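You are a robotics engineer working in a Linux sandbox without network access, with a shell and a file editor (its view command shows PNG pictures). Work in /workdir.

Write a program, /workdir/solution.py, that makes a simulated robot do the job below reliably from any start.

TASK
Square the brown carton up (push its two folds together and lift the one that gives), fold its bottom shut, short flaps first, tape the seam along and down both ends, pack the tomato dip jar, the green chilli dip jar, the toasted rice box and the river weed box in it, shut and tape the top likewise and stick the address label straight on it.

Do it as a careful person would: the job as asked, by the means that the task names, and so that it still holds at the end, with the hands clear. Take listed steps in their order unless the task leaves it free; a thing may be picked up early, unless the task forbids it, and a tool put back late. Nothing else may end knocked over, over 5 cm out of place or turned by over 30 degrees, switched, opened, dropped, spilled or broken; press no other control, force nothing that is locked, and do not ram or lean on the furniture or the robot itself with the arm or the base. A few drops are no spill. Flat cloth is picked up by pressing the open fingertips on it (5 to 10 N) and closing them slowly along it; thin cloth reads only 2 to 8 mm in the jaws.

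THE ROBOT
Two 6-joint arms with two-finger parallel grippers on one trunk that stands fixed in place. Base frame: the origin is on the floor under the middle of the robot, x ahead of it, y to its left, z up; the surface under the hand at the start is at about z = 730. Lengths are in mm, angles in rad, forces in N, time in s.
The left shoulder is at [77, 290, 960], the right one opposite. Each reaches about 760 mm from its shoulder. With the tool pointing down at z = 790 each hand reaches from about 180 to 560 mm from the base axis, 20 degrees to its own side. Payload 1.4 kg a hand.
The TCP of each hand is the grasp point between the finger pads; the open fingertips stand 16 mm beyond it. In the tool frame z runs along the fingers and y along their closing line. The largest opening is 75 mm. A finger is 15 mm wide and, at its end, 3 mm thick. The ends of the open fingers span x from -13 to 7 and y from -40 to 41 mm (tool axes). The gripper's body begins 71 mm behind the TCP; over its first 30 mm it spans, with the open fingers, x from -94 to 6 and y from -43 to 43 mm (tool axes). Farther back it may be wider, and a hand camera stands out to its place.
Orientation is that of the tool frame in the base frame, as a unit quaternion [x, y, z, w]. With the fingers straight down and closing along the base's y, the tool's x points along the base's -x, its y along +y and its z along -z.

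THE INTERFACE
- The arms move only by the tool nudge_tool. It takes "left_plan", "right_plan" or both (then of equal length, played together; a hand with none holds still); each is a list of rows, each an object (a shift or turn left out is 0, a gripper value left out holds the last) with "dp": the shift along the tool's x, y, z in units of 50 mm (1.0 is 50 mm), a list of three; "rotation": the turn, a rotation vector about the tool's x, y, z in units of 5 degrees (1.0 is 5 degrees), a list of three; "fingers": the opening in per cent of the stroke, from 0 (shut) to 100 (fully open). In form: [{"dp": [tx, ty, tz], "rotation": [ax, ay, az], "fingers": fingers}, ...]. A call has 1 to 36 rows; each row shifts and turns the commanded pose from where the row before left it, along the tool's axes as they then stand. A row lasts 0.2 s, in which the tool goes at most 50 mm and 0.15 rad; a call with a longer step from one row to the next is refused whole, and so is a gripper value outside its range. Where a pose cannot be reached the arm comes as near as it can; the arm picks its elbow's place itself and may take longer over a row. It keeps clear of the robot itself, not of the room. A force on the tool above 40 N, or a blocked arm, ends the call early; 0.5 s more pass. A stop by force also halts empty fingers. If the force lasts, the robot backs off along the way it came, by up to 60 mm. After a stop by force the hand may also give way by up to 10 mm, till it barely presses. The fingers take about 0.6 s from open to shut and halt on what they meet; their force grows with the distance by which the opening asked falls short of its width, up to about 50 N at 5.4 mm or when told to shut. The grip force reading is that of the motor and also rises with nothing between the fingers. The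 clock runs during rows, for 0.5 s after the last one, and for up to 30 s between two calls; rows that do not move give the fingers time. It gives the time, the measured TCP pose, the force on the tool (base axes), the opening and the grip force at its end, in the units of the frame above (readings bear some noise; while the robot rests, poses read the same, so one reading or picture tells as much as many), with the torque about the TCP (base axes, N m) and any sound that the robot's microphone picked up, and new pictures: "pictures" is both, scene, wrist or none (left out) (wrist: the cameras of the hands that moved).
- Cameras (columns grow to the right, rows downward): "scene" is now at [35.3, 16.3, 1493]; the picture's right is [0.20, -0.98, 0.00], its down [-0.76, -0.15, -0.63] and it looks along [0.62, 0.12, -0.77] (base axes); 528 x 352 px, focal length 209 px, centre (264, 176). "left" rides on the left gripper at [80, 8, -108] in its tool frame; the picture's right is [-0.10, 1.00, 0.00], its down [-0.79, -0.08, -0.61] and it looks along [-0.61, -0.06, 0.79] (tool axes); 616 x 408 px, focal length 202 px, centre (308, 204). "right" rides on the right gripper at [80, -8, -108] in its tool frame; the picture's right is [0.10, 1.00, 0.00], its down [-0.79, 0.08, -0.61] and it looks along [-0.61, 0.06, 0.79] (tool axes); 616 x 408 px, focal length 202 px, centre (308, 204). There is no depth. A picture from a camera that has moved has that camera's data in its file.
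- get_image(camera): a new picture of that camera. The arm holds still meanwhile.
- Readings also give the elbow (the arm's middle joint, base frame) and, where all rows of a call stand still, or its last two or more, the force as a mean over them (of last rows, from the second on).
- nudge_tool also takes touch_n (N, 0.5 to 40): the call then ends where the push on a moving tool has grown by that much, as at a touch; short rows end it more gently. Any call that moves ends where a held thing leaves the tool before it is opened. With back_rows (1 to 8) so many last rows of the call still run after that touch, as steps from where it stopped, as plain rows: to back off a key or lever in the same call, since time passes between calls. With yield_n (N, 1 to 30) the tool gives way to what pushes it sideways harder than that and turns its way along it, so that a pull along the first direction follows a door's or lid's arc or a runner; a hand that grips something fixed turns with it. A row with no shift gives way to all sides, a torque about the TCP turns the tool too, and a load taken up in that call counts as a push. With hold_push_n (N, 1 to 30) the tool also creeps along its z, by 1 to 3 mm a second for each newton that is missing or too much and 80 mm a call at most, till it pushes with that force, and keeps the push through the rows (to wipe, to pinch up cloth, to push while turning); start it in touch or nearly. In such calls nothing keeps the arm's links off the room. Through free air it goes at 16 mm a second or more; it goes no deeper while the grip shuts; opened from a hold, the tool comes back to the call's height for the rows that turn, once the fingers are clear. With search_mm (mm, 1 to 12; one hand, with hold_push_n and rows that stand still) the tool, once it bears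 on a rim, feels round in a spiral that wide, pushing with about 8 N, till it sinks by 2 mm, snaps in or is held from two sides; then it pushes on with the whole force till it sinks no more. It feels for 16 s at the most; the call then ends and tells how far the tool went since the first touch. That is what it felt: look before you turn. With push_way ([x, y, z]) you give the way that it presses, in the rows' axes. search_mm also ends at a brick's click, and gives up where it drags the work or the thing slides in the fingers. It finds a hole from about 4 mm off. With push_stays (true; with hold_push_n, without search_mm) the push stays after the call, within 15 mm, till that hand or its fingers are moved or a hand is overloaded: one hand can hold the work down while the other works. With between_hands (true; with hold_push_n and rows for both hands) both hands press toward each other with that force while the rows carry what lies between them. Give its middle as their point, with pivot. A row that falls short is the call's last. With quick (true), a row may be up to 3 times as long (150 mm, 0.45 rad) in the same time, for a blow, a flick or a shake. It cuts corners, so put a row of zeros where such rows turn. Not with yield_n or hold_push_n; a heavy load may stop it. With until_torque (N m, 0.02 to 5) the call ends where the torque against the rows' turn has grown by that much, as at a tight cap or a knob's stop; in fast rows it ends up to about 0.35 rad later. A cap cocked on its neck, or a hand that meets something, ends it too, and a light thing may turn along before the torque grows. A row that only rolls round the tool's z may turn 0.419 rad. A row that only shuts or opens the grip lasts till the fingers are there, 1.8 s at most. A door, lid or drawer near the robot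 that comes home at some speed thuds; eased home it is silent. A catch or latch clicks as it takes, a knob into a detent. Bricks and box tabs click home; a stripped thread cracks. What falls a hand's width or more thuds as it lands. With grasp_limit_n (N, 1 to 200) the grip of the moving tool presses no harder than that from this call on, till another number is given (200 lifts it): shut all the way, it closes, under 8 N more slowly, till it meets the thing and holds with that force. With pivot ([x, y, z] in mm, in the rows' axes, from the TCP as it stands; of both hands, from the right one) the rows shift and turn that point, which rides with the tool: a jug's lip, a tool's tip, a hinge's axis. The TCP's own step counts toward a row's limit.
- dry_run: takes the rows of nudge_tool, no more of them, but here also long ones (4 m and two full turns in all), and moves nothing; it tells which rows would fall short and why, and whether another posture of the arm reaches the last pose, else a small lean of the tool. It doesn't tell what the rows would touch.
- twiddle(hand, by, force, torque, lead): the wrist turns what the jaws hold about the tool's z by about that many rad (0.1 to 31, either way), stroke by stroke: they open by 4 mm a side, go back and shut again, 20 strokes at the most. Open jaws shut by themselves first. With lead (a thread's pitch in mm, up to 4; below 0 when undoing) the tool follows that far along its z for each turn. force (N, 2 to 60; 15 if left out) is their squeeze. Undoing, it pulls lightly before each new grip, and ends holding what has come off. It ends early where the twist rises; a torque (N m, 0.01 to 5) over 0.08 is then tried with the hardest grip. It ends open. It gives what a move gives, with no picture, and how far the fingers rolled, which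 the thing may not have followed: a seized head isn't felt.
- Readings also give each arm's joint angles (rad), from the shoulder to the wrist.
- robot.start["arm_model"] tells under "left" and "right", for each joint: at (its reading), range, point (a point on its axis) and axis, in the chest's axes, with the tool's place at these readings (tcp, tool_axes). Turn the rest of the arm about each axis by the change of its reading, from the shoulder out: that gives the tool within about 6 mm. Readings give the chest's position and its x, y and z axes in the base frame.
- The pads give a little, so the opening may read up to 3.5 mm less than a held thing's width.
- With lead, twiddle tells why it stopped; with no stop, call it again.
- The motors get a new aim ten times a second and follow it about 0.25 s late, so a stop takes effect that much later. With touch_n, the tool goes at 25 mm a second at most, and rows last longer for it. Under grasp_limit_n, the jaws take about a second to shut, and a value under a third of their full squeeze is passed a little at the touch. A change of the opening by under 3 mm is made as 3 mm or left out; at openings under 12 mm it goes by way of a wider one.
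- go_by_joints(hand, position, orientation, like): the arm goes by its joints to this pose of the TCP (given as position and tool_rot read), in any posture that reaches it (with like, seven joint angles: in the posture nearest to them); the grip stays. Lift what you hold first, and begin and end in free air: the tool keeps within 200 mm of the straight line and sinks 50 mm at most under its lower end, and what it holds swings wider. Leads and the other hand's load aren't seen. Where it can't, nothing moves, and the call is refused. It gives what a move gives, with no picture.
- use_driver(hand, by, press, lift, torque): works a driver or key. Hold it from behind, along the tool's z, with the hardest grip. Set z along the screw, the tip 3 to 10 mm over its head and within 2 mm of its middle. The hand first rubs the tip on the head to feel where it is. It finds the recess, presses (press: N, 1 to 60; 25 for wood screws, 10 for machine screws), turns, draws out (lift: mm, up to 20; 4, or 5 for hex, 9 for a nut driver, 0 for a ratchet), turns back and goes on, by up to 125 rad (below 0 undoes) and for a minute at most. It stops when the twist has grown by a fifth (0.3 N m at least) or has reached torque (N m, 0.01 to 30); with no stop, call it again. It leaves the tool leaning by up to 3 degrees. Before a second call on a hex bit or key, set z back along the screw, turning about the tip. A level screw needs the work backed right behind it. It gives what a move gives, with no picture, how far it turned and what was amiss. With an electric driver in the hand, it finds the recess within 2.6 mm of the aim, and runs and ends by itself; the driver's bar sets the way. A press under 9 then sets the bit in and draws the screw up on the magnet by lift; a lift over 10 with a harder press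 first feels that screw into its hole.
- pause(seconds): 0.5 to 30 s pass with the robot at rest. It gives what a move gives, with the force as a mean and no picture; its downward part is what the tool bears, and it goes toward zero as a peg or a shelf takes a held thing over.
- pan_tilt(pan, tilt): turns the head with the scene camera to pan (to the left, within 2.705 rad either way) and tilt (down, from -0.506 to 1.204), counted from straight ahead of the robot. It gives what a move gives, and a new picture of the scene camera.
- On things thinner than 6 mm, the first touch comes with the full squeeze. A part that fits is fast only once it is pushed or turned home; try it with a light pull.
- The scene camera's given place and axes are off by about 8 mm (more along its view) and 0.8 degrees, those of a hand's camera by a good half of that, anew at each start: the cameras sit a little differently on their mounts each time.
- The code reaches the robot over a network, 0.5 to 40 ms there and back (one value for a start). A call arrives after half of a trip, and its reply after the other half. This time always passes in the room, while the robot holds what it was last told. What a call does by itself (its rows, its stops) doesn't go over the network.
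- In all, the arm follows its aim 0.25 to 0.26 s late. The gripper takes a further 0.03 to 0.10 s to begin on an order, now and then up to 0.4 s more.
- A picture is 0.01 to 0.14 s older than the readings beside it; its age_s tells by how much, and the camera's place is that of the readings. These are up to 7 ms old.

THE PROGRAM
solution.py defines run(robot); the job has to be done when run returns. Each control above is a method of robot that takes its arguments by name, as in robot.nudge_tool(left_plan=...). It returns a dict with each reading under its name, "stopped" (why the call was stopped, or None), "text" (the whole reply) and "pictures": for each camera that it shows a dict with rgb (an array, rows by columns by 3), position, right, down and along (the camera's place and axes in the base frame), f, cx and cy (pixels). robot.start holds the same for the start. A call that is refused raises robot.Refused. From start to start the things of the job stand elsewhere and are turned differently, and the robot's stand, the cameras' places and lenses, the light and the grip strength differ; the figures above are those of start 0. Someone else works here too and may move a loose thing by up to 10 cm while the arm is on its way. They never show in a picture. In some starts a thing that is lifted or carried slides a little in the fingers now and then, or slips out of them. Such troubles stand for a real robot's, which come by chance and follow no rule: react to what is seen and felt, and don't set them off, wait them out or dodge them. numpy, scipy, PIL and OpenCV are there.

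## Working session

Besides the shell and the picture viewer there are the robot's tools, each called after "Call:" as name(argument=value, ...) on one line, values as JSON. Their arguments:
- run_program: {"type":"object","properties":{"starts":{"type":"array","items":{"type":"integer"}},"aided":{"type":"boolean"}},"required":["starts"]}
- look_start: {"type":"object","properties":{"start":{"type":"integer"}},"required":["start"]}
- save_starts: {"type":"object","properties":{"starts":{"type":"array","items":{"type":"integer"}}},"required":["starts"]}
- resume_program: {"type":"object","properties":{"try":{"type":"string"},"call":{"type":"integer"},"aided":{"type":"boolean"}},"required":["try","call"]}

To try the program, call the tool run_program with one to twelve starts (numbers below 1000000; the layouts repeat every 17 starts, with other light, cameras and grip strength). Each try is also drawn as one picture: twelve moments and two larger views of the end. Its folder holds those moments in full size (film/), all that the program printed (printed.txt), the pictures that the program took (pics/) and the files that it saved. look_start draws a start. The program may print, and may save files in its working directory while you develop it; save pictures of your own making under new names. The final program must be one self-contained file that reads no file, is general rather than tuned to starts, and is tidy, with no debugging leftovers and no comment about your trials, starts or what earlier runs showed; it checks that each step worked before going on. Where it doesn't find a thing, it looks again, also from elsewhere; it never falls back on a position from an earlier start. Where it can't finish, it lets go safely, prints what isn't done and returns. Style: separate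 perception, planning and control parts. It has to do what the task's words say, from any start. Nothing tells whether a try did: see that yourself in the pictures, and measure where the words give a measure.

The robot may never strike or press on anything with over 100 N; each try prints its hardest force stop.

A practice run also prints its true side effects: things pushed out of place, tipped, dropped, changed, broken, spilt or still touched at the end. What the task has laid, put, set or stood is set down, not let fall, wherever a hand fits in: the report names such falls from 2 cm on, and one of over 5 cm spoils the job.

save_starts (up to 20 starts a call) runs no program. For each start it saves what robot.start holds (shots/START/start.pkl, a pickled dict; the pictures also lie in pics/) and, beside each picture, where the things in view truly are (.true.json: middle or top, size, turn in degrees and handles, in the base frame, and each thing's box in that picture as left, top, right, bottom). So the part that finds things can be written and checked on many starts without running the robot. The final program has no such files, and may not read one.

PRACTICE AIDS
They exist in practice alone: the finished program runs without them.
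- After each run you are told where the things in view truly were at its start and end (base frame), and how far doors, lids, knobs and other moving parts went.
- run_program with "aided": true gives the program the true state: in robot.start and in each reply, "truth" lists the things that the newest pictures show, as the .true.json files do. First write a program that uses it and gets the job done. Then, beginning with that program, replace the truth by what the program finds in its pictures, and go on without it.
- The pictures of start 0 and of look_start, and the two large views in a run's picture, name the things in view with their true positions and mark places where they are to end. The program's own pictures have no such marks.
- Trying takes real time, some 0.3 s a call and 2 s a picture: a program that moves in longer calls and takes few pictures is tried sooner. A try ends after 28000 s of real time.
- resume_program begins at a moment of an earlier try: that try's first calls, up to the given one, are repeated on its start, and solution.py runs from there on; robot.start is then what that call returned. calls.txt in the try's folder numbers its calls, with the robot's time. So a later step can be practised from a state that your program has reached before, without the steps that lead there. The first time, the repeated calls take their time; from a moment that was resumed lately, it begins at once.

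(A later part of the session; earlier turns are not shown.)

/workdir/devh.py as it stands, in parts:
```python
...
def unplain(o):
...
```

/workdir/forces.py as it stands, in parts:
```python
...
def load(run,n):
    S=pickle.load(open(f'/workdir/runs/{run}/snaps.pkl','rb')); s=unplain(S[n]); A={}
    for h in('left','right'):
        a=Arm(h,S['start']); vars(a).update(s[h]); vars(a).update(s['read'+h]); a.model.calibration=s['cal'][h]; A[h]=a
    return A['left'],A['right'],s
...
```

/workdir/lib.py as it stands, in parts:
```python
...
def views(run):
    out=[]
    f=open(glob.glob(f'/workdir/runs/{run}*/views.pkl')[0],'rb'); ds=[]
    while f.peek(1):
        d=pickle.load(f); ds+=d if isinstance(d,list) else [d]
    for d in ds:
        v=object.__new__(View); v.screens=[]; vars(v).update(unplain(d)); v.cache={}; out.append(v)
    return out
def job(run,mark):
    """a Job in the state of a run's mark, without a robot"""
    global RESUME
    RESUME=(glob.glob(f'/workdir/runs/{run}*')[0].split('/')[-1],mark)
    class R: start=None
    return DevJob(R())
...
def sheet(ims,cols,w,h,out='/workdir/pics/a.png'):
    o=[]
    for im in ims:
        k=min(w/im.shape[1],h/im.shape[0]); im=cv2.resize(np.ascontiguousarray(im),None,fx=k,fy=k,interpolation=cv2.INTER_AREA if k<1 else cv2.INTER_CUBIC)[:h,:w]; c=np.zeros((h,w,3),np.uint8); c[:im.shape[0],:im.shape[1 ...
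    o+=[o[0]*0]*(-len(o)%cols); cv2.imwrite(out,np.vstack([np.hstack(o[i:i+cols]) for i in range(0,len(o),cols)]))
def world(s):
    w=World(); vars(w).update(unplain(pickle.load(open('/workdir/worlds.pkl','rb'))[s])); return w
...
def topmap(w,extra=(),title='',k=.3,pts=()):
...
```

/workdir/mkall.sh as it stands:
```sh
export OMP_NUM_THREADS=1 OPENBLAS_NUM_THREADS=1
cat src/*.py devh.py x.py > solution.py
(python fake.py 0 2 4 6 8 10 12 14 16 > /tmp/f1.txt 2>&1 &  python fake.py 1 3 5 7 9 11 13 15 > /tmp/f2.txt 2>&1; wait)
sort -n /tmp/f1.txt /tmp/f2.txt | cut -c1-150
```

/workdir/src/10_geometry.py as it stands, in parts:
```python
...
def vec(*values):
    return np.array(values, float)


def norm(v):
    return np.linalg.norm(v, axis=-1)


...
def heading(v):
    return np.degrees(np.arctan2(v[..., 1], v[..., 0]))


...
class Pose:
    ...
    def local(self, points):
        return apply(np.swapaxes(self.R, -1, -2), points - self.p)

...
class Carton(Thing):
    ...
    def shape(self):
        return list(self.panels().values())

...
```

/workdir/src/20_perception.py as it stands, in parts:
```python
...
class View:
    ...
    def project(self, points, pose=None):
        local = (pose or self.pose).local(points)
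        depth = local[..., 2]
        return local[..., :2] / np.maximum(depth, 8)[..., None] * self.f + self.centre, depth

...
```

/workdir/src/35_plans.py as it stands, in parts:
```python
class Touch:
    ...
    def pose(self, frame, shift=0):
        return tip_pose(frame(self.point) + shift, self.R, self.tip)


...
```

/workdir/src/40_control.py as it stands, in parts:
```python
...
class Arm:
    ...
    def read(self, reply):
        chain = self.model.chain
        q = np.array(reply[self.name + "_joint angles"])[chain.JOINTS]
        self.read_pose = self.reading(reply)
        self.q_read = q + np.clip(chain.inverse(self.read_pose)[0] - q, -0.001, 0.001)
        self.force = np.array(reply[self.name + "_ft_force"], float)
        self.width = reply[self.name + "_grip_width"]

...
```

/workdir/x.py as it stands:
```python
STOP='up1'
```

```bash
cd /workdir && : > x.py && (./mkall.sh > /tmp/all.txt 2>&1 &) ; cat src/37_taping.py src/63_taping.py src/70_run.py
```

```text
class Stroke:
    """The way of the gun's roller over a shut end: up the right wall, along the seam and down the left wall.

    A step is: along the seam, height over it, the gun's tilt, the way of pressing (90 is down), and the force.
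    The roller goes round the corners unloaded, since the soft arm would let it snap over them.
    At the end the gun tilts till its blade cuts the tape."""
    FIRST, FORCE, WEIGHT = 5.5, 7.0, 7.5

    def __init__(self, end, hold, tilt):
        self.end, self.hold, first, force, weight = end, hold, self.FIRST, self.FORCE, self.WEIGHT
        self.waiting = ((-165, -45, -8, 0, 0),)
        self.first = ((-145, -60, -8, 0, 0), (-120.5, -60, -8, 0, 0), (-120.5, -60, -8, 0, first), (-120.5, -36, -8, 0, first),
                      (-120.5, -13, -8, 0, first), (-120.5, -13, -8, 0, 0), (-123, 24, -8, 0, 0), (-92, 24, -8, 90, 0),
                      (-92, 13, -8, 90, 0), (-92, 13, -8, 90, weight), (-60, 13, -4, 90, weight), (-20, 13, 0, 90, weight))
        self.middle = ((20, 13, 18, 90, weight), (58, 13, 37, 90, weight), (80, 13, 48, 90, weight), (96, 13, 56, 90, weight),
                       (96, 14, 57, 90, 0), (124, 16, (57 + tilt) / 2, 90, 0), (124, -14, tilt, 180, 0))
        low = np.maximum(tilt - 8, 57)
        self.last = ((120.5, -14, tilt, 180, 0), (120.5, -14, tilt, 180, force), (120.5, -38, (tilt + low) / 2, 180, force),
                     (120.5, -62, low, 180, force), (120.5, -62, 45, 180, 4), (125, -62, 33, 180, 4), (125, -62, 33, 180, 0))
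        self.leaving = ((160, -50, 35, 180, 0),)

    def poses(self, carton, steps):
        """The tool's poses at some steps."""
        seam, turns = carton.seam(self.end), [ry(step[2]) @ axes(Y, -Z) for step in steps]
        return [seam * Pose(vec(step[0], 0, step[1]) - R @ Gun.ROLLER, R) * self.hold.pose for step, R in zip(steps, turns)]


class TapingPlanner(ClosingPlanner):
    """Plans the work with the tape gun, which the right hand holds from behind."""
    HOLDING, LIGHT = 9.5, 2.0

    @staticmethod
    def gun_grips(along, yaw, pitch):
        return Pose(np.stack(np.broadcast_arrays(along, -16.0, 27.0), -1), down(yaw, pitch))

    def gun_demand(self, poses):
        """The right hand takes up or lays down the gun."""
        space = self.space(self.right, 55, touch=[World.TOP], skip=["tape gun"], other=None)
        space.held = None
        return Demand(space, [poses.backed(70), poses, poses.moved(30 * Z)], 10, 0.15)

    def stroke(self, end):
        """The stroke that is within reach with a hold near the gun's weight, and its handle low under the left arm."""
        along, pitch, tilt = grid((-62, -76, -90), range(-8, -33, -6), (58, 66, 74, 82))
        strokes = Stroke(end, Hold(self.right, self.gun_grips(along, 180, pitch), 55, 70), tilt)
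        poses = strokes.poses(self.world["carton"], strokes.waiting + strokes.first[::6] + strokes.middle[::2] + strokes.last[::3] + strokes.leaving)
        demand = Demand(self.space(self.right, 22, skip=["tape gun"], other=None), poses, 20, 0.25)
        row = choose("lead the tape gun", [demand], -along / 200 - pitch / 400 - tilt / 100)
        return Stroke(end, Hold(self.right, strokes.hold.pose[row], 55, 70), tilt[row])

    def takes_gun(self, hold):
        return bool(ranked([self.gun_demand(Pose.stack([self.world["tape gun"].pose * hold.pose]))], 0))

    def gun_turn(self, goals, costs=0, demands=()):
        """A hold from ahead on the gun, and the one of some poses to which it is carried."""
        gun, options = self.world["tape gun"], []
        along, pitch = grid((-48, -60), (0, 15, 30, 45))
        grips, cost = self.gun_grips(along, 0, pitch), np.abs(pitch - 25) / 200 - along / 200
        for row, merit in ranked([self.gun_demand(gun.pose * grips)], cost, len(cost)):
            options += [(score + merit, Hold(self.right, grips[row], 55, 70), goals[i])
                        for i, score in ranked([self.gun_demand(goals * grips[row]), *demands], costs)]
        return best_of(options, "turn the tape gun")

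    def gun_turn_for(self, hold):
        """How to turn the gun so that it can be taken with a hold from behind."""
        gun = self.world["tape gun"]
        dx, dy, yaw = grid(range(-90, 241, 30), range(-120, 91, 30), range(20, 91, 10))
        goals = Pose(gun.pose(Gun.BALANCE) + np.column_stack([dx, dy, 0 * dx]), rz(yaw)) * Pose(-Gun.BALANCE)
        gap = gun.gap([*self.world.solids("table", gun.name), self.work_room(self.place_of(self.world["carton"]))[0]], goals)
        inset = self.world.table.inset(goals[:, None](vec(Gun.ROLL, Gun.ROLLER, (-30, -3, 0)))).min(1)
        cost = np.hypot(dx, dy) / 600 + yaw / 400 + np.maximum(0, 40 - gap) / 100 + np.maximum(0, 50 - inset) / 100
        return self.gun_turn(goals, np.where((gap > 8) & (inset > 15), cost, np.inf), [self.gun_demand(goals * hold.pose)])

    def beside_gun(self, what, touch, opening, cost, stroke, steps, presses):
        """The best of some touches of the left hand on a shut end, while the gun is at some steps.

        The robot keeps its arms apart by their commands, which lead the pressing hands by far."""
        carton, left, right = self.world["carton"].sealed(stroke.end), self.left, self.right
        seam, poses = carton.seam(stroke.end), stroke.poses(carton, steps)
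        demands = [Demand(self.space(left, opening, touch=[carton], other=joined(right.balls(poses, 22))),
                          [touch.pose(seam, 25 * Z), touch.pose(seam)], 15, 0.2)]
        for press, least in presses:
            other = body_balls(right.model, right.model.inverse(right.model.leading(
                Pose.stack(poses), press, stroke.hold.pose.local(Gun.ROLLER)))[0], 22)
            leading = left.model.leading(touch.pose(seam), self.holding(press, least), touch.tip)
            demands.append(Demand(Space(left.model, 0, [], other=joined(other)), [leading], 55, 0.05))
        strain = left.model.strain(left.model.lead(demands[0].q[:, 1], self.holding(press), touch.tip))[:, 0]
        row = choose(what, demands, cost + strain / 4 + 3 * np.maximum(0, strain - 1) + slipperiness(touch.R, -Z))
        return Touch(touch.point[row], touch.R[row], touch.tip[row])

    def shutting(self, stroke):
        """The left hand's fingertips astride the seam, where they hold both long flaps down."""
        seam = self.world["carton"].seam(stroke.end)
        along, lean = grid((55, 70, 85), range(20, 41, 4))
        R = seam.R @ axes(np.column_stack([-sin(lean), 0 * lean, -cos(lean)]), X)
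        touch = Touch(np.column_stack([along, 0 * along, 0 * along]), R, np.tile((6.5, 0, 16), (len(R), 1)))
        presses = ((0 * X, self.HOLDING), (-Stroke.WEIGHT * Z, self.HOLDING))
        return self.beside_gun("hold the flaps shut", touch, 60, along / 500 - lean / 100, stroke, stroke.first[-1:], presses)

    def steadying(self, stroke):
        """A left fingertip on the shut end, which holds the carton against the roller on its left wall."""
        seam = self.world["carton"].seam(stroke.end)
        turns = aims(self.left, seam.p, range(10, 71, 10), range(-60, 61, 15))
        turns = turns[slipperiness(turns, -Z) < 1.5]
        along, aside, row = grid((-25, 0, 25, 50), (-10, -30, -50), range(len(turns)))
        R = turns[row.astype(int)]
        touch = Touch(np.column_stack([along, aside, 0 * along]), R, foremost(R, -Z))
        presses = ((0 * X, self.LIGHT), (-Stroke.FORCE * seam.R[:, 0], self.LIGHT))
        return self.beside_gun("steady the carton", touch, 0, -aside / 200, stroke, stroke.last[::3], presses)

    @staticmethod
    def veering(seam, touch):
        """The roller's push on the left wall for each newton of it. It veers toward the steadying fingertip,
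        lest the carton turn about that."""
        along, aside, _ = touch.point
        return seam.R @ vec(-1, np.clip(0.7 * aside / (Carton.HALF[0] - along), -0.45, 0.45), 0)

    def holding(self, press, least=HOLDING):
        """The left hand's force on the carton while the roller presses on it. The table bears the rest."""
        sideways = press * (1, 1, 0)
        return -np.interp(norm(sideways), (0, Stroke.FIRST), (least, self.HOLDING)) * Z - 0.72 * sideways

    # ---------------------------------------------------------------- taping

    def take_gun(self, plan):
        """Pick the gun up. The plan gives a hold and anything else, and that is returned."""
        def approach(gun):
            hold, _ = chosen = plan()
            return chosen, lambda gun: {hold.arm: Go(hold.hover(gun.pose), hold.opening)}

        gun, (hold, rest) = self.approach("tape gun", approach)
        self.gun_home = self.gun_home or gun.pose
        self.pick(gun, hold)
        return rest

    def lay_gun(self, goal):
        self.locate(self.set_down(self.right, goal), self.right)

    def tape(self, end):
        """Shut the long flaps and tape them: up the right wall, along the seam and down the left wall."""
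        plan, right = self.plan, self.right
        self.keep_in_place(end)
        stroke = plan.stroke(end)
        if not plan.takes_gun(stroke.hold):
            self.lay_gun(self.take_gun(lambda: plan.gun_turn_for(stroke.hold)))
        rest = self.take_gun(lambda: (stroke.hold, self.world["tape gun"].pose))
        stroke.hold = right.holds[1]
        self.go(right, stroke.poses(self.carton, stroke.waiting)[0])
        touch = self.shut_flaps(stroke)
        self.go(right, stroke.poses(self.carton, stroke.first)[0])
        self.rig.settle(right)
        self.eyes.check_grip(right)
        self.lead_gun(stroke, touch)
        self.lay_gun(rest)
        self.check_tape(end)

    def check_tape(self, end):
        """See that the long flaps have stayed down, and that the seam and both tails show tape."""
        self.park(self.right)
        shut = self.eyes.find_among([self.carton.sealed(end), self.carton.relaxed()])
        if not shut or end not in shut.taped:
            raise Trouble(f"the {end} did not stay shut")
        seam, shares = shut.seam(end), [self.eyes.taped_share("scene", end, 0)]
        for arm, side in ((self.right, -1), (self.left, 1)) * bool(shares[0] > 0.92):
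            self.go(arm, self.plan.lookouts(arm, seam((108 * side, 0, -30)), 1, (150, 240), 30, 1.2 * side * seam.R[:, 0])[0])
            shares.append(self.eyes.taped_share(arm.name, end, side))
            self.park(arm)
        if len(shares) < 3 or min(shares) < 0.7:
            raise Trouble(f"the tape on the {end} has a gap")

    def return_gun(self):
        def at_home():
            return self.gun_home is None or np.all(np.less(self.world["tape gun"].pose.gap(self.gun_home), (25, 0.25)))

        if not at_home():
            self.lay_gun(self.take_gun(lambda: self.plan.gun_turn(Pose.stack([self.gun_home]))))
        if not at_home():
            raise Trouble("the tape gun is not in its place")

    def lead_gun(self, stroke, shutting):
        """The left hand holds the flaps shut till the tape does, and then the carton while its left wall is taped."""
        plan, left = self.plan, self.left
        self.roll(stroke, stroke.first, shutting, plan.HOLDING)
        self.lift_off(left, shutting)
        self.park(left)
        self.roll(stroke, stroke.middle)
        steadying, seam = plan.steadying(stroke), self.carton.seam(stroke.end)
        self.go(left, steadying.pose(seam, 25 * Z), 0)
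        self.rig.settle(left, within=2)
        self.move(left, [steadying.pose(seam), Go(push=-plan.LIGHT * Z, at=steadying.tip)], speed=50)
        self.roll(stroke, stroke.last, steadying, plan.LIGHT)
        self.lift_off(left, steadying)
        self.park(left)
        self.roll(stroke, stroke.leaving)

    def roll(self, stroke, steps, touch=None, least=0):
        """Lead the gun's roller through some steps. The left hand, if it has a touch on the carton, bears the roller's push.

        If the carton gives way to the roller all the same, the rest of the stroke follows it."""
        arm, drag, given = self.right, 0.3, 0 * X
        roller = stroke.hold.pose.local(Gun.ROLLER)
        for step in steps:
            angle, force = step[3:]
            inward, ahead = vec((cos(angle), 0, -sin(angle)), (sin(angle), 0, cos(angle))) @ self.carton.seam(stroke.end).R.T
            if not force:
                self.world.put(self.carton.at(self.carton.pose.moved(given)))
            press = force * (self.plan.veering(self.carton.seam(stroke.end), touch) if angle == 180 and force else inward)
            legs = {arm: Go(stroke.poses(self.carton, [step])[0], push=press + drag * (force > 0) * ahead, at=roller)}
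            if touch:
                legs[self.left] = Go(push=self.plan.holding(press, least), at=touch.tip)
            self.bear(legs, speed=45)
            lag = arm.goal(roller) - arm.pose(roller)
            drag = np.clip(drag + 0.6 * (lag @ ahead) / arm.lead_of(ahead, roller), 0, 2)
            given = inward * (force > 0 and angle != 90) * np.interp(-lag @ inward, (2, 6, 50), (0, 9, 53))
            if norm(lag + given) > 28:
                raise Trouble("the roller left its way")

    # ---------------------------------------------------------------- the whole

    def steps(self):
        """What is to be done, in its order: the words for it, a method, and what that takes."""
        return [("find the things", self.survey),
                ("square the carton up", self.square_up),
                ("stand it bottom up", self.set_up, "bottom"),
                ("fold its bottom", self.fold_flaps, "bottom"),
                ("tape its bottom", self.tape, "bottom"),
                ("turn it over", self.set_up, "top"),
                *[(f"pack the {good.name}", self.pack, good.name) for good in GOODS],
                ("fold its top", self.fold_flaps, "top"),
                ("tape its top", self.tape, "top"),
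                ("lay the label on it", self.stick_label),
                ("press the label on", self.smooth_label)]

    def persist(self, words, method, *details):
        """Do a step, if need be in several attempts. Tells whether it is done."""
        for self.attempt in range(self.ATTEMPTS):
            try:
                method(*details)
                return True
            except Exception as trouble:
                print(f"Trouble with the step '{words}': {trouble}")
                self.recover()
        return False

    def recover(self):
        """Stop pushing, get both hands free and out of the way, and look at the table anew."""
        for remedy in (self.ease, self.free_hands, self.free_hands, self.look_anew):
            try:
                remedy()
            except Exception as trouble:
                print(f"Trouble in getting clear: {trouble}")

    def ease(self):
        self.move_all({arm: Go(arm.pose, push=0 * Z) for arm in (self.left, self.right)}, speed=80)

    def free_hands(self):
        """Put back what the hands have taken up, but for a label that is still to be laid, and park them."""
        arms = (self.right, self.left)
        for arm in arms:
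            thing = arm.holds and arm.holds[0]
            if thing and (arm.lost_hold or thing.name in self.world.things):
                self.rig.grip(arm, 24)
                arm.holds = arm.held = None
                arm.unload()
                self.world.things.setdefault(thing.name, thing.at(self.origins.get(thing.name)))
        for arm in arms:
            self.move(arm, self.plan.retreat(arm), speed=70)
        for arm in sorted(arms, key=lambda arm: arm.holds is not None):
            if arm.holds and arm.holds[0].name in self.origins:
                self.set_down(arm, self.origins[arm.holds[0].name])
            self.park(arm)

    def look_anew(self):
        if self.place is not None:
            self.eyes.refresh()
            if not self.eyes.find_among(self.carton.variants()):
                self.locate(self.carton, spread=Carton.LOOSE)

    def do(self):
        """Do the job. Returns the words for the steps that are not done."""
        steps = self.steps()
        while steps and self.persist(*steps[0]):
            steps.pop(0)
        ending = [("put the tape gun back", self.return_gun), ("take the hands away", self.free_hands)]
        return [step[0] for step in steps] + [step[0] for step in ending if not self.persist(*step)]


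def run(robot):
    undone = Job(Rig(robot)).do()
    print("Not done: " + "; ".join(undone) + "." if undone else "The carton is packed, taped and labelled.")
```

```bash
cd /workdir && cat src/50_hands.py src/45_eyes.py
```

```text
class Hands:
    """The moves that all steps are made of."""

    def __init__(self, rig):
        self.rig, self.left, self.right = rig, rig.left, rig.right
        self.world, self.origins = World(), {}
        self.eyes, self.plan = Eyes(rig, self.world), LabellingPlanner(self.world, rig.left, rig.right)

    def move(self, arm, way, **options):
        self.rig.move(**{arm.name: way}, **options)

    def move_all(self, ways, **options):
        self.rig.move(**{arm.name: way for arm, way in ways.items()}, **options)

    def bear(self, legs, **options):
        self.rig.bear(**{arm.name: leg for arm, leg in legs.items()}, **options)

    def go(self, arm, to, opening=None, **room):
        """Take a hand through free air to a pose or a posture."""
        q = to if isinstance(to, np.ndarray) else arm.model.inverse(to)[0]
        widest = arm.opening if opening is None else max(opening, arm.opening)
        if np.abs(q - arm.q_goal).max() < 0.01 and opening is None:
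            return
        space = self.plan.space(arm, widest, **room)
        if arm.held is None:
            space.held = np.vstack([hand_balls(part * widest)[:FINGER_BALLS] for part in (0, 0.5)])
        way = [Go(posture, opening) for posture in space.route(arm.q_goal, q)]
        if opening is not None and opening < widest - 3:
            first = way[0].to
            way.insert(0, Go(arm.q_goal + (first - arm.q_goal) * 50 / max(50, arm.goal.gap(arm.model.forward(first))[0])))
        self.move(arm, way, speed=230, spin=0.7)
        if arm.adrift or np.abs(arm.q_goal - arm.q + arm.trim).max() > 0.02 or arm.trim.any():
            self.rig.anchor(arm)
        if opening == 0:
            self.check_empty(arm)

    def check_empty(self, arm):
        """Make sure that fingers which were told to shut have caught nothing."""
        before = np.inf
        while 1.5 < arm.width < before - 1:
            before = arm.width
            self.rig.move(**{arm.name: Go()}, rest=2)
        if arm.width > 1.5:
            self.rig.grip(arm, arm.width + 20)
            raise Trouble(f"the {arm.name} fingers shut on something")

    def park(self, *arms):
        for arm in arms:
            self.go(arm, Planner.PARKS[arm.name])

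    def locate(self, thing, *arms, **options):
        """A thing as it is now. If it is not seen, the hands make way and then look for it themselves."""
        seen = self.eyes.find(thing, *arms, **options)
        idle = [arm for arm in (self.right, self.left) if not arm.busy]
        if not seen and idle:
            self.park(*idle)
            seen = self.eyes.find(thing, **options)
        for arm in idle * (not seen):
            for q in self.plan.lookouts(arm, thing.pose.p, 2, (220, 380), 30):
                self.go(arm, q)
                seen = seen or self.eyes.find(thing, arm, **options)
            self.park(arm)
            if seen:
                break
        if not seen:
            raise Trouble(f"the {thing.name} was not found")
        return seen

    def approach(self, name, plan, **options):
        """Bring hands to their places before a thing, anew if it is then seen elsewhere.

        The plan takes the thing and gives what was chosen, and a function that gives for
        the thing a waypoint for each hand. Returns the thing and what was chosen."""
        for _ in range(4):
            thing = self.world[name]
            chosen, hover = plan(thing)
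            legs = hover(thing)
            self.park(*[arm for arm in (self.left, self.right) if arm is not next(iter(legs)) and not arm.busy])
            for arm, leg in legs.items():
                self.go(arm, leg.to, leg.opening)
            goals = [arm.q_goal for arm in legs]
            seen = self.locate(thing, *legs, **options)
            length, angle = thing.pose.gap(seen.pose)
            if length < 14 and angle < 0.14:
                for (arm, leg), q in zip(hover(seen).items(), goals):
                    if arm.q_goal is not q:
                        self.go(arm, leg.to, leg.opening)
                self.move_all(hover(seen), speed=80)
                self.rig.settle(*legs)
                return seen, chosen
        raise Trouble(f"the {name} does not stay in its place")

    def drag(self, start, goal, touches, force):
        """Press fingertips on a thing that they hover over, and lead its frame from a start to a goal."""
        def legs(frame, height, pushes):
            return {arm.name: Go(touch.pose(frame, height * Z), push=pushes[arm], at=touch.tip) for arm, touch in touches.items()}
        weight = {arm: -force * Z for arm in touches}
        self.rig.move(**legs(start, 0, {arm: 0 * Z for arm in touches}), speed=50)
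        self.rig.bear(**legs(start, 0, weight))
        count = 1 + int(max(norm(goal(touch.point) - start(touch.point)) for touch in touches.values()) / 30)
        frames = [slide(start, goal, part) for part in np.linspace(0, 1, count + 1)]
        friction = dict.fromkeys(touches, 0.4 * force)
        for before, after in zip(frames, frames[1:]):
            ways = {arm: unit(after(touch.point) - before(touch.point) + 1e-6 * X) for arm, touch in touches.items()}
            self.rig.move(**legs(after, 0, {arm: weight[arm] + friction[arm] * ways[arm] for arm in touches}), speed=80)
            for arm, touch in touches.items():
                friction[arm] = np.clip(friction[arm] + 0.7 * arm.error(touch.tip) @ ways[arm], 0, force)
        self.rig.bear(**{arm.name: Go(arm.pose, push=0 * Z, at=touch.tip) for arm, touch in touches.items()})
        self.move_all({arm: arm.goal.moved(30 * Z) for arm in touches})

    def grasp(self, thing, hold):
        """Close in on a thing that the hand hovers before, and grip it."""
        arm, pose = hold.arm, thing.pose * hold.pose
        self.move(arm, pose.backed(20), speed=110)
        self.rig.settle(arm, within=1.5, tries=1)
        self.move(arm, pose, speed=60)
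        self.rig.grip(arm, 0, grasp_limit_n=thing.SQUEEZE)

    def pick(self, thing, hold):
        arm = hold.arm
        self.grasp(thing, hold)
        if abs(arm.width - thing.GIRTH) > 8:
            self.release(hold)
            raise Trouble(f"the grip missed the {thing.name}")
        arm.take(thing, Hold(arm, hold.pose, min(hold.opening, 64), hold.way_in))
        self.origins[thing.name] = self.world.things.pop(thing.name).pose
        self.move(arm, arm.pose.moved(30 * Z), speed=80)

    def set_down(self, arm, goal, height=30):
        """Carry what a hand holds to a pose and let it go there."""
        thing, hold = arm.holds
        pose = goal * hold.settled(0.5)
        self.go(arm, pose.moved(height * Z))
        self.rig.settle(arm, within=1.5)
        self.move(arm, pose.moved(-3 * Z), speed=50)
        arm.unload()
        self.move(arm, pose)
        self.release(hold)
        return self.world.put(thing.at(goal))

    def lift_off(self, arm, touch):
        """Ease a pressing fingertip and raise it."""
        self.bear({arm: Go(arm.pose, push=0 * Z, at=touch.tip)})
        self.move(arm, arm.goal.moved(30 * Z))

    def release(self, hold):
        arm = hold.arm
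        self.rig.grip(arm, hold.opening)
        arm.holds = arm.held = None
        arm.unload()
        self.move(arm, arm.goal.backed(hold.way_in), speed=110)

    def grip_card(self, hold):
        self.rig.grip(hold.arm, 0, grasp_limit_n=Carton.SQUEEZE)
        if not 1.0 < hold.arm.width < 6:
            self.release(hold)
            raise Trouble("the grip missed the flap")
        hold.arm.holds = (self.world["carton"], hold)


class Eyes:
    """Takes pictures and keeps the world up to date with them."""
    HEAD = ((-0.25, 0.95), (0.3, 0.85), (-0.8, 1.0))

    def __init__(self, rig, world):
        self.rig, self.world = rig, world

    def screened(self, views, name):
        for view in views:
            view.screens = self.world.solids("table", "surroundings", "label feeder", name)
        return views

    def allowed(self, name):
        """A test for places at which a thing of that name may be."""
        others = self.world.solids("table", "surroundings", "carton", name)
        return lambda point: self.world.table.in_use(point) and (
            name == "address label" or distance(others, vec(*point[:2], TABLE + 20)) > 0)

    def search(self, view, thing):
        fit = search(self.screened([view], thing.name)[0], thing, self.allowed(thing.name))
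        return fit and fit.thing

    def fit(self, views, thing, spread=leeway(10, 6), reach=20):
        """The thing near where it is thought to be, or None."""
        fit = Fit(self.screened(views, thing.name), thing, spread, reach)
        return fit if fit.quality > 0.6 and fit.count > 10 else None

    def find(self, thing, *arms, spread=leeway(10, 6)):
        """A thing as some hands' cameras and the scene camera show it now, or None."""
        views = [self.rig.look(arm.name) for arm in arms]
        fit = self.fit(views, thing, spread) if views and not isinstance(thing, Carton) else None
        if fit is None or fit.count < 25:
            views.append(self.rig.look("scene"))
            fit = self.fit(views, thing, spread)
        if fit is None and isinstance(thing, Carton):
            fit = self.fit(views, thing, leeway(30, 6), 50)
            fit = fit and self.fit(views, fit.thing, spread)
        for view in views[::-1] * (fit is None):
            guess = self.search(view, thing)
            fit = guess and self.fit(views, guess, spread)
            if fit:
                break
        if fit and isinstance(thing, Carton) and (better := misjudged_flaps(views, fit.thing)):
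            fit = self.fit(views, fit.thing.folded(better), spread) or fit
        return fit and self.world.put(fit.thing)

    def refresh(self):
        """Note which of the loose things that the scene camera sees have been moved."""
        view = self.rig.look("scene")
        for name in ("tape gun", *[good.name for good in GOODS]):
            if name in self.world.things and not self.fit([view], self.world[name], leeway(3, 3), 8):
                self.world.put(self.search(view, self.world[name]) or self.world[name])

    def find_among(self, guesses):
        """The carton in that one of some states, the likeliest first, which the scene camera bears out best. Or None."""
        view, found = self.screened([self.rig.look("scene")], "carton")[0], []
        for rank, guess in enumerate(guesses):
            fits = [self.fit([view], start, Carton.LOOSE) for start in (guess, self.search(view, guess)) if start]
            found += [(fit.quality - 0.02 * rank, fit.thing) for fit in fits if fit]
        return self.world.put(best_of(found, "see the carton")[0]) if found else None

    def check_grip(self, arm):
        """See how a thing has slid in the fingers. Tells whether it was seen there."""
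        thing, hold = arm.holds
        if arm.lost_hold:
            raise Trouble(f"the {thing.name} slipped out of the fingers")
        arm.held = None
        views = [self.rig.look(arm.name), self.rig.look("scene")]
        expected = Gripped(thing, hold.pose, arm.pose)
        fit = self.fit(views, expected, thing.SLIP, 14) or self.fit(views[:1], expected, thing.SLIP, 14)
        arm.take(thing.at((fit.thing if fit else expected).pose), hold)
        return fit is not None

    def taped_share(self, camera, end, side):
        """The part of an end's seam (side 0), or of its tail on the right (-1) or the left (1) wall, that shows tape.

        Tape is less blue than the card beside it, in any light."""
        view = self.rig.look(camera)
        fit = self.fit([view], self.world["carton"], leeway(4, 2), 10)
        seam = (fit.thing if fit else self.world["carton"]).seam(end)
        x, y, z = grid([side * Carton.HALF[0]], (-12, 12), range(-12, -37, -8)) if side else grid(range(-90, 91, 10), (-12, 12), [0])
        track, beside = seam(np.column_stack([x, y, z])), seam(np.column_stack([x, 4 * y, z]))
        seen, warmth = view.sees(track) & view.sees(beside), -np.diff(view.chroma())[..., 0]
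        if seen.mean() < 0.5:
            raise Trouble("the tape could not be seen")
        track, beside = (view.sample(warmth, view.project(points[seen])[0]) for points in (track, beside))
        return np.mean(track - np.median(beside) > 0.17)

    def find_table(self):
        """Find the table and what can be seen on it. Returns the picture."""
        for pan, tilt in self.HEAD:
            self.rig.call("pan_tilt", pan=pan, tilt=tilt)
            view = self.rig.look("scene")
            try:
                self.world.set_table(Table(view))
            except Trouble:
                continue
            for kind in (Carton(), Gun(), Label(), *GOODS):
                self.discover(view, kind)
            return view
        raise Trouble("the table was not found")

    def discover(self, view, kind):
        thing = self.search(view, kind)
        if isinstance(thing, Carton):
            thing = right_way_round(view, thing)
            thing.turns = range(-45, 46, 9)
        if isinstance(thing, Label):
            thing = thing.at(thing.pose * Pose(R=rz(180 * (thing.pose.R[:, 1] @ self.world.table.pose.R[:, 0] < 0))))
            self.world.put(thing.feeder())
        return thing and self.world.put(thing)

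    def calibrate(self, first, views):
        """Calibrate with the things that stayed put from a first scene picture to now. False if the carton did not."""
        last, things = self.rig.look("scene"), []
        for name in ("carton", "tape gun", "address label", *[good.name for good in GOODS]):
            fits = [name in self.world.things and self.fit([view], self.world[name]) for view in (first, last)]
            if all(fits) and np.all(np.less(fits[0].thing.pose.gap(fits[1].thing.pose), (4, 0.1))):
                things.append(self.world[name])
            elif name == "carton":
                return False
        views, before = [first, *views], first.pose
        first.screens = []
        if len(self.rig.calibration.fit(views, things[:1], 18)) < 0.6 * len(views):
            return False
        for thing in things[1:]:
            thing.pose = Pose(first.at_height(first.project(thing.pose.p, before)[0], thing.pose.p[2]), thing.pose.R)
        for doubt in (5, 2):
            self.rig.calibration.fit(views, things, doubt)
        if "address label" in self.world.things:
            self.world.put(self.world["address label"].feeder())
        for arm in self.rig.arms.values():
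            arm.q_goal = arm.model.true_joints(arm.q_command)
        return True
```

```bash
cd /workdir && grep -n "class Gun" -A42 src/10_geometry.py; cat > /tmp/s.py <<'E'
exec(open('lib.py').read())
ims=[]
for s in range(17):
    w=world(s); g=w['tape gun']; print(s, g.pose.p.round(), round(heading(g.pose.R[:,0])), 'table', w.table.pose.p.round(), round(heading(w.table.pose.R[:,0])))
    ims.append(topmap(w,title=s))
sheet(ims,5,318,228)
E
python - < /tmp/s.py; ls shots/2/pics
```

```text
478:class Gun(Thing):
479-    """The tape gun. Its frame is under its middle as it lies, x toward its head."""
480-    ROLLER, ROLLER_RADIUS = vec(141, -50, 29), 12.0
481-    GIRTH, WEIGHT, BALANCE = 22.0, 4.3, vec(30, -5, 25)
482-    ROLL, HANDLE = vec(38, 10, 29), vec(-86.5, -17, 29)
483-
484-    def __init__(self):
485-        shape = [Solid(Pose(self.ROLL), (105, 105, 56), True), Solid(Pose(self.HANDLE), (134, 22, 36)),
486-                 Solid(Pose(self.ROLLER), (24, 24, 56), True), Solid(Pose((118, -26, 29), rz(-55)), (50, 20, 56)),
487-                 Solid(Pose((0, -3, 3)), (70, 50, 6))]
488-        marks = [Solid(Pose(self.ROLL + (0, 0, 25)), (73, 73, 1), True), Solid(Pose(self.HANDLE), (127.5, 17.5, 29.5))]
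489-        super().__init__("tape gun", shape, ["red"], marks, turns=range(0, 360, 8))
490-
491-
492-class Carton(Thing):
493-    """The carton. Its frame lies in the middle of the squared walls: x runs from the
494-    left wall to the right, y from the bottom to the top, z from front to back."""
495-    LENGTH, WIDTH, CARD, FLAP = 210.0, 150.0, 3.5, 75.0
496-    HINGE = {"front": 48.0, "right": 44.5, "back": 48.0, "left": 44.5}
497-    ENDS = {"bottom": -1, "top": 1}
498-    HALF = vec(LENGTH / 2 + CARD, 48 + CARD / 2, WIDTH / 2 + CARD)
499-    FLAT, WEIGHT, GIRTH = 2.1, 1.0, 3.0
500-    taped = ()
501-
502-    def __init__(self, pose=on_table(0, 0, 0, HALF[2] + 2.2), shear=FLAT):
503-        self.name, self.paints, self.turns = "carton", ["card", "tape"], range(-90, 90, 6)
504-        self.pose, self.shear = pose, shear
505-        self.flaps = {(wall, end): 0.0 for wall in self.HINGE for end in self.ENDS}
506-
507-    def folded(self, flaps=(), shear=None):
508-        other = copy.copy(self)
509-        other.flaps, other.shear = {**self.flaps, **dict(flaps)}, self.shear if shear is None else shear
510-        return other
511-
512-    def changed(self, change):
513-        """After the pose, a change may go on with the shear and the eight flaps."""
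514-        other = super().changed(change)
515-        if len(change) == 6:
516-            return other
517-        return other.folded({key: angle + step for (key, angle), step in zip(self.flaps.items(), change[7:])
518-                             if key[1] not in self.taped}, self.shear + change[6] * (not self.taped))
519-
520-    def sealed(self, end):
0 [ 540. -490.  730.] 1 table [ 574. -186.  730.] 0
1 [ 569. -497.  730.] 7 table [ 632. -230.  730.] 0
2 [ 208. -332.  730.] -37 table [ 474. -224.  730.] -45
3 [ 533. -454.  730.] -8 table [ 630. -188.  730.] 0
4 [ 567. -466.  730.] 16 table [ 684. -230.  730.] 0
5 [ 559. -439.  730.] -1 table [ 668. -184.  730.] -1
6 [ 609. -520.  730.] 3 table [ 686. -220.  730.] 1
7 [ 560. -521.  730.] 13 table [ 618. -242.  730.] 0
8 [ 579. -449.  730.] -3 table [ 636. -173.  730.] 1
9 [ 539. -479.  730.] 2 table [ 616. -178.  730.] -1
10 [ 447. -496.  730.] 3 table [ 564. -185.  730.] -1
11 [ 524. -436.  730.] -4 table [ 627. -174.  730.] -1
12 [ 571. -459.  730.] 3 table [ 622. -177.  730.] -1
13 [ 617. -480.  730.] 0 table [ 710. -198.  730.] 0
14 [ 541. -481.  730.] 3 table [ 636. -186.  730.] -1
15 [ 489. -396.  730.] 20 table [ 568. -136.  730.] 0
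16 [ 492. -408.  730.] -13 table [ 571. -201.  730.] -1
000_left.json
000_left.png
000_left.true.json
000_right.json
000_right.png
000_right.true.json
000_scene.json
000_scene.png
000_scene.true.json
```

View /workdir/pics/a.png

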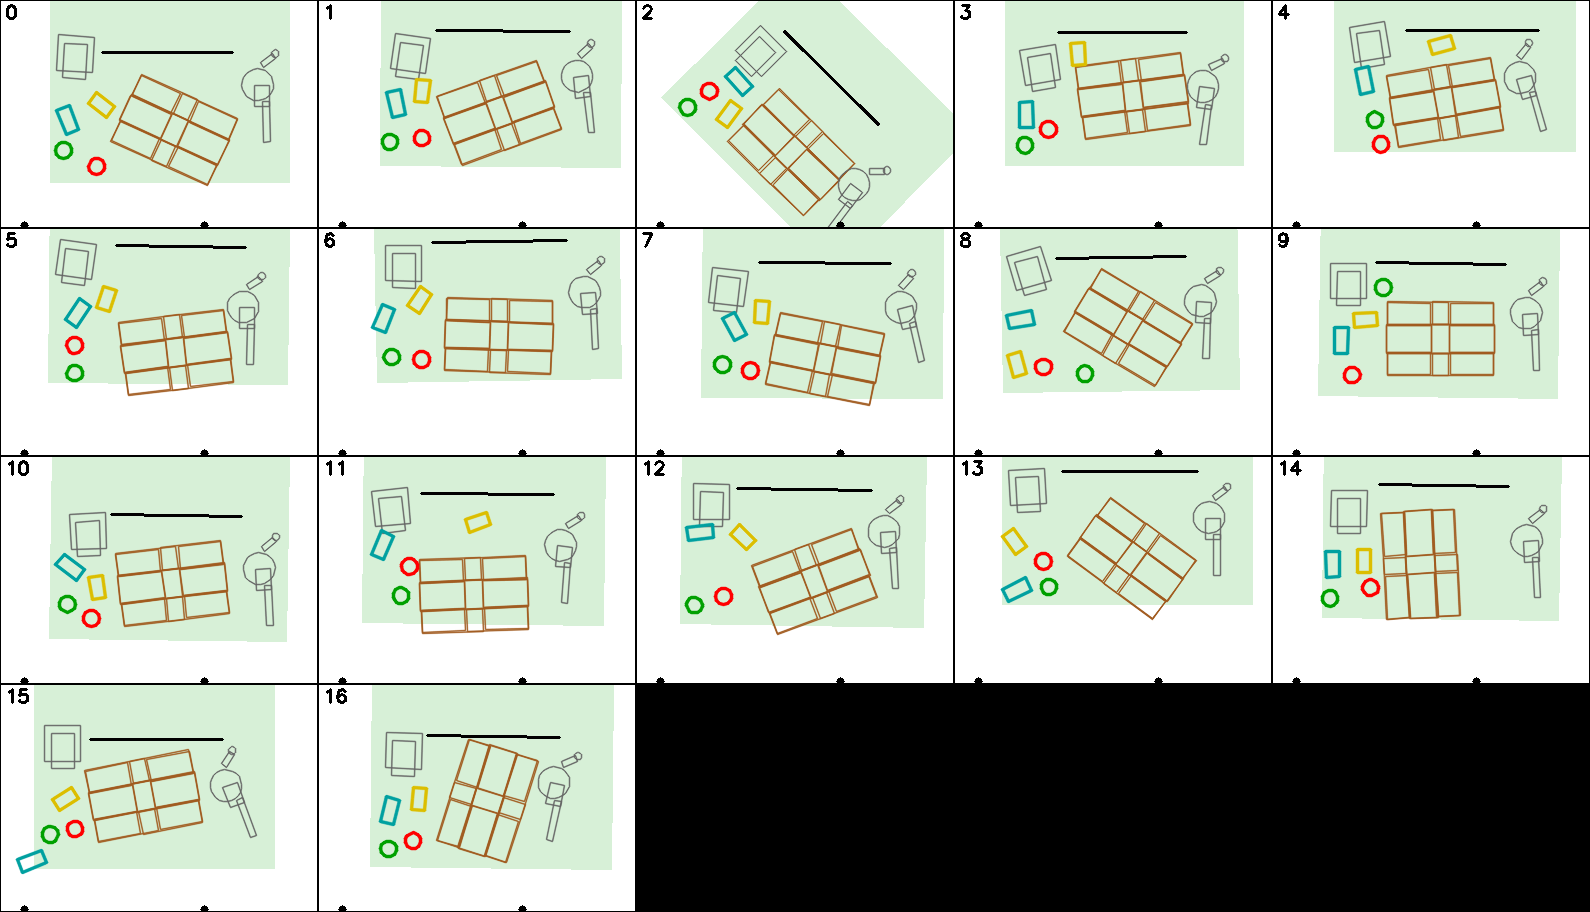

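```bash
cd /workdir && cat > /tmp/s.py <<'E'
exec(open('lib.py').read())
V=views('119_start20'); w=job('119_start20','survey').world if False else None
import pickle
sn=pickle.load(open(glob.glob('runs/119_start20*/snaps.pkl')[0],'rb'))
g=unplain(sn['survey']['world'])['things']['tape gun']
ims=[]
for v in V:
    if v.n>sn['tape1']['n']: break
    p=g.pose(vec(50,-10,30)); d=norm(v.pose.p-p)
    uv=v.project(p)[0]
    if d<330 and 80<uv[0]<v.rgb.shape[1]-80 and 60<uv[1]<v.rgb.shape[0]-60 and (v.pose.local(p)[2]>0):
        r=int(36000/d); u,vv=int(uv[0]),int(uv[1])
        ims.append((d,v.rgb[max(0,vv-r):vv+r,max(0,u-r):u+r,::-1])); print(v.n,round(d))
ims=[i for d,i in sorted(ims,key=lambda t:t[0])][:5]
im=cv2.imread('shots/2/pics/000_scene.png'); ims.append(im)
sheet(ims,3,520,420)
E
python - < /tmp/s.py; cat shots/2/pics/000_scene.true.json | python -c "
import json,sys
d=json.load(sys.stdin)
for t in (d if isinstance(d,list) else d.get('things',d)):
    if 'gun' in str(t)[:80]: print(t)"
```

```text
8 270
162 256
196 306
474 281
490 268
{'name': 'red tape gun', 'centre': [208.0, -338.0, 759.0], 'size': [307.0, 125.0, 58.0], 'yaw': -38.0, 'tilt': 0, 'foot_top_z': [730.0, 788.0], 'handles': [[124.0, -294.0, 759.0]], 'box': [366, 227, 428, 263]}
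```

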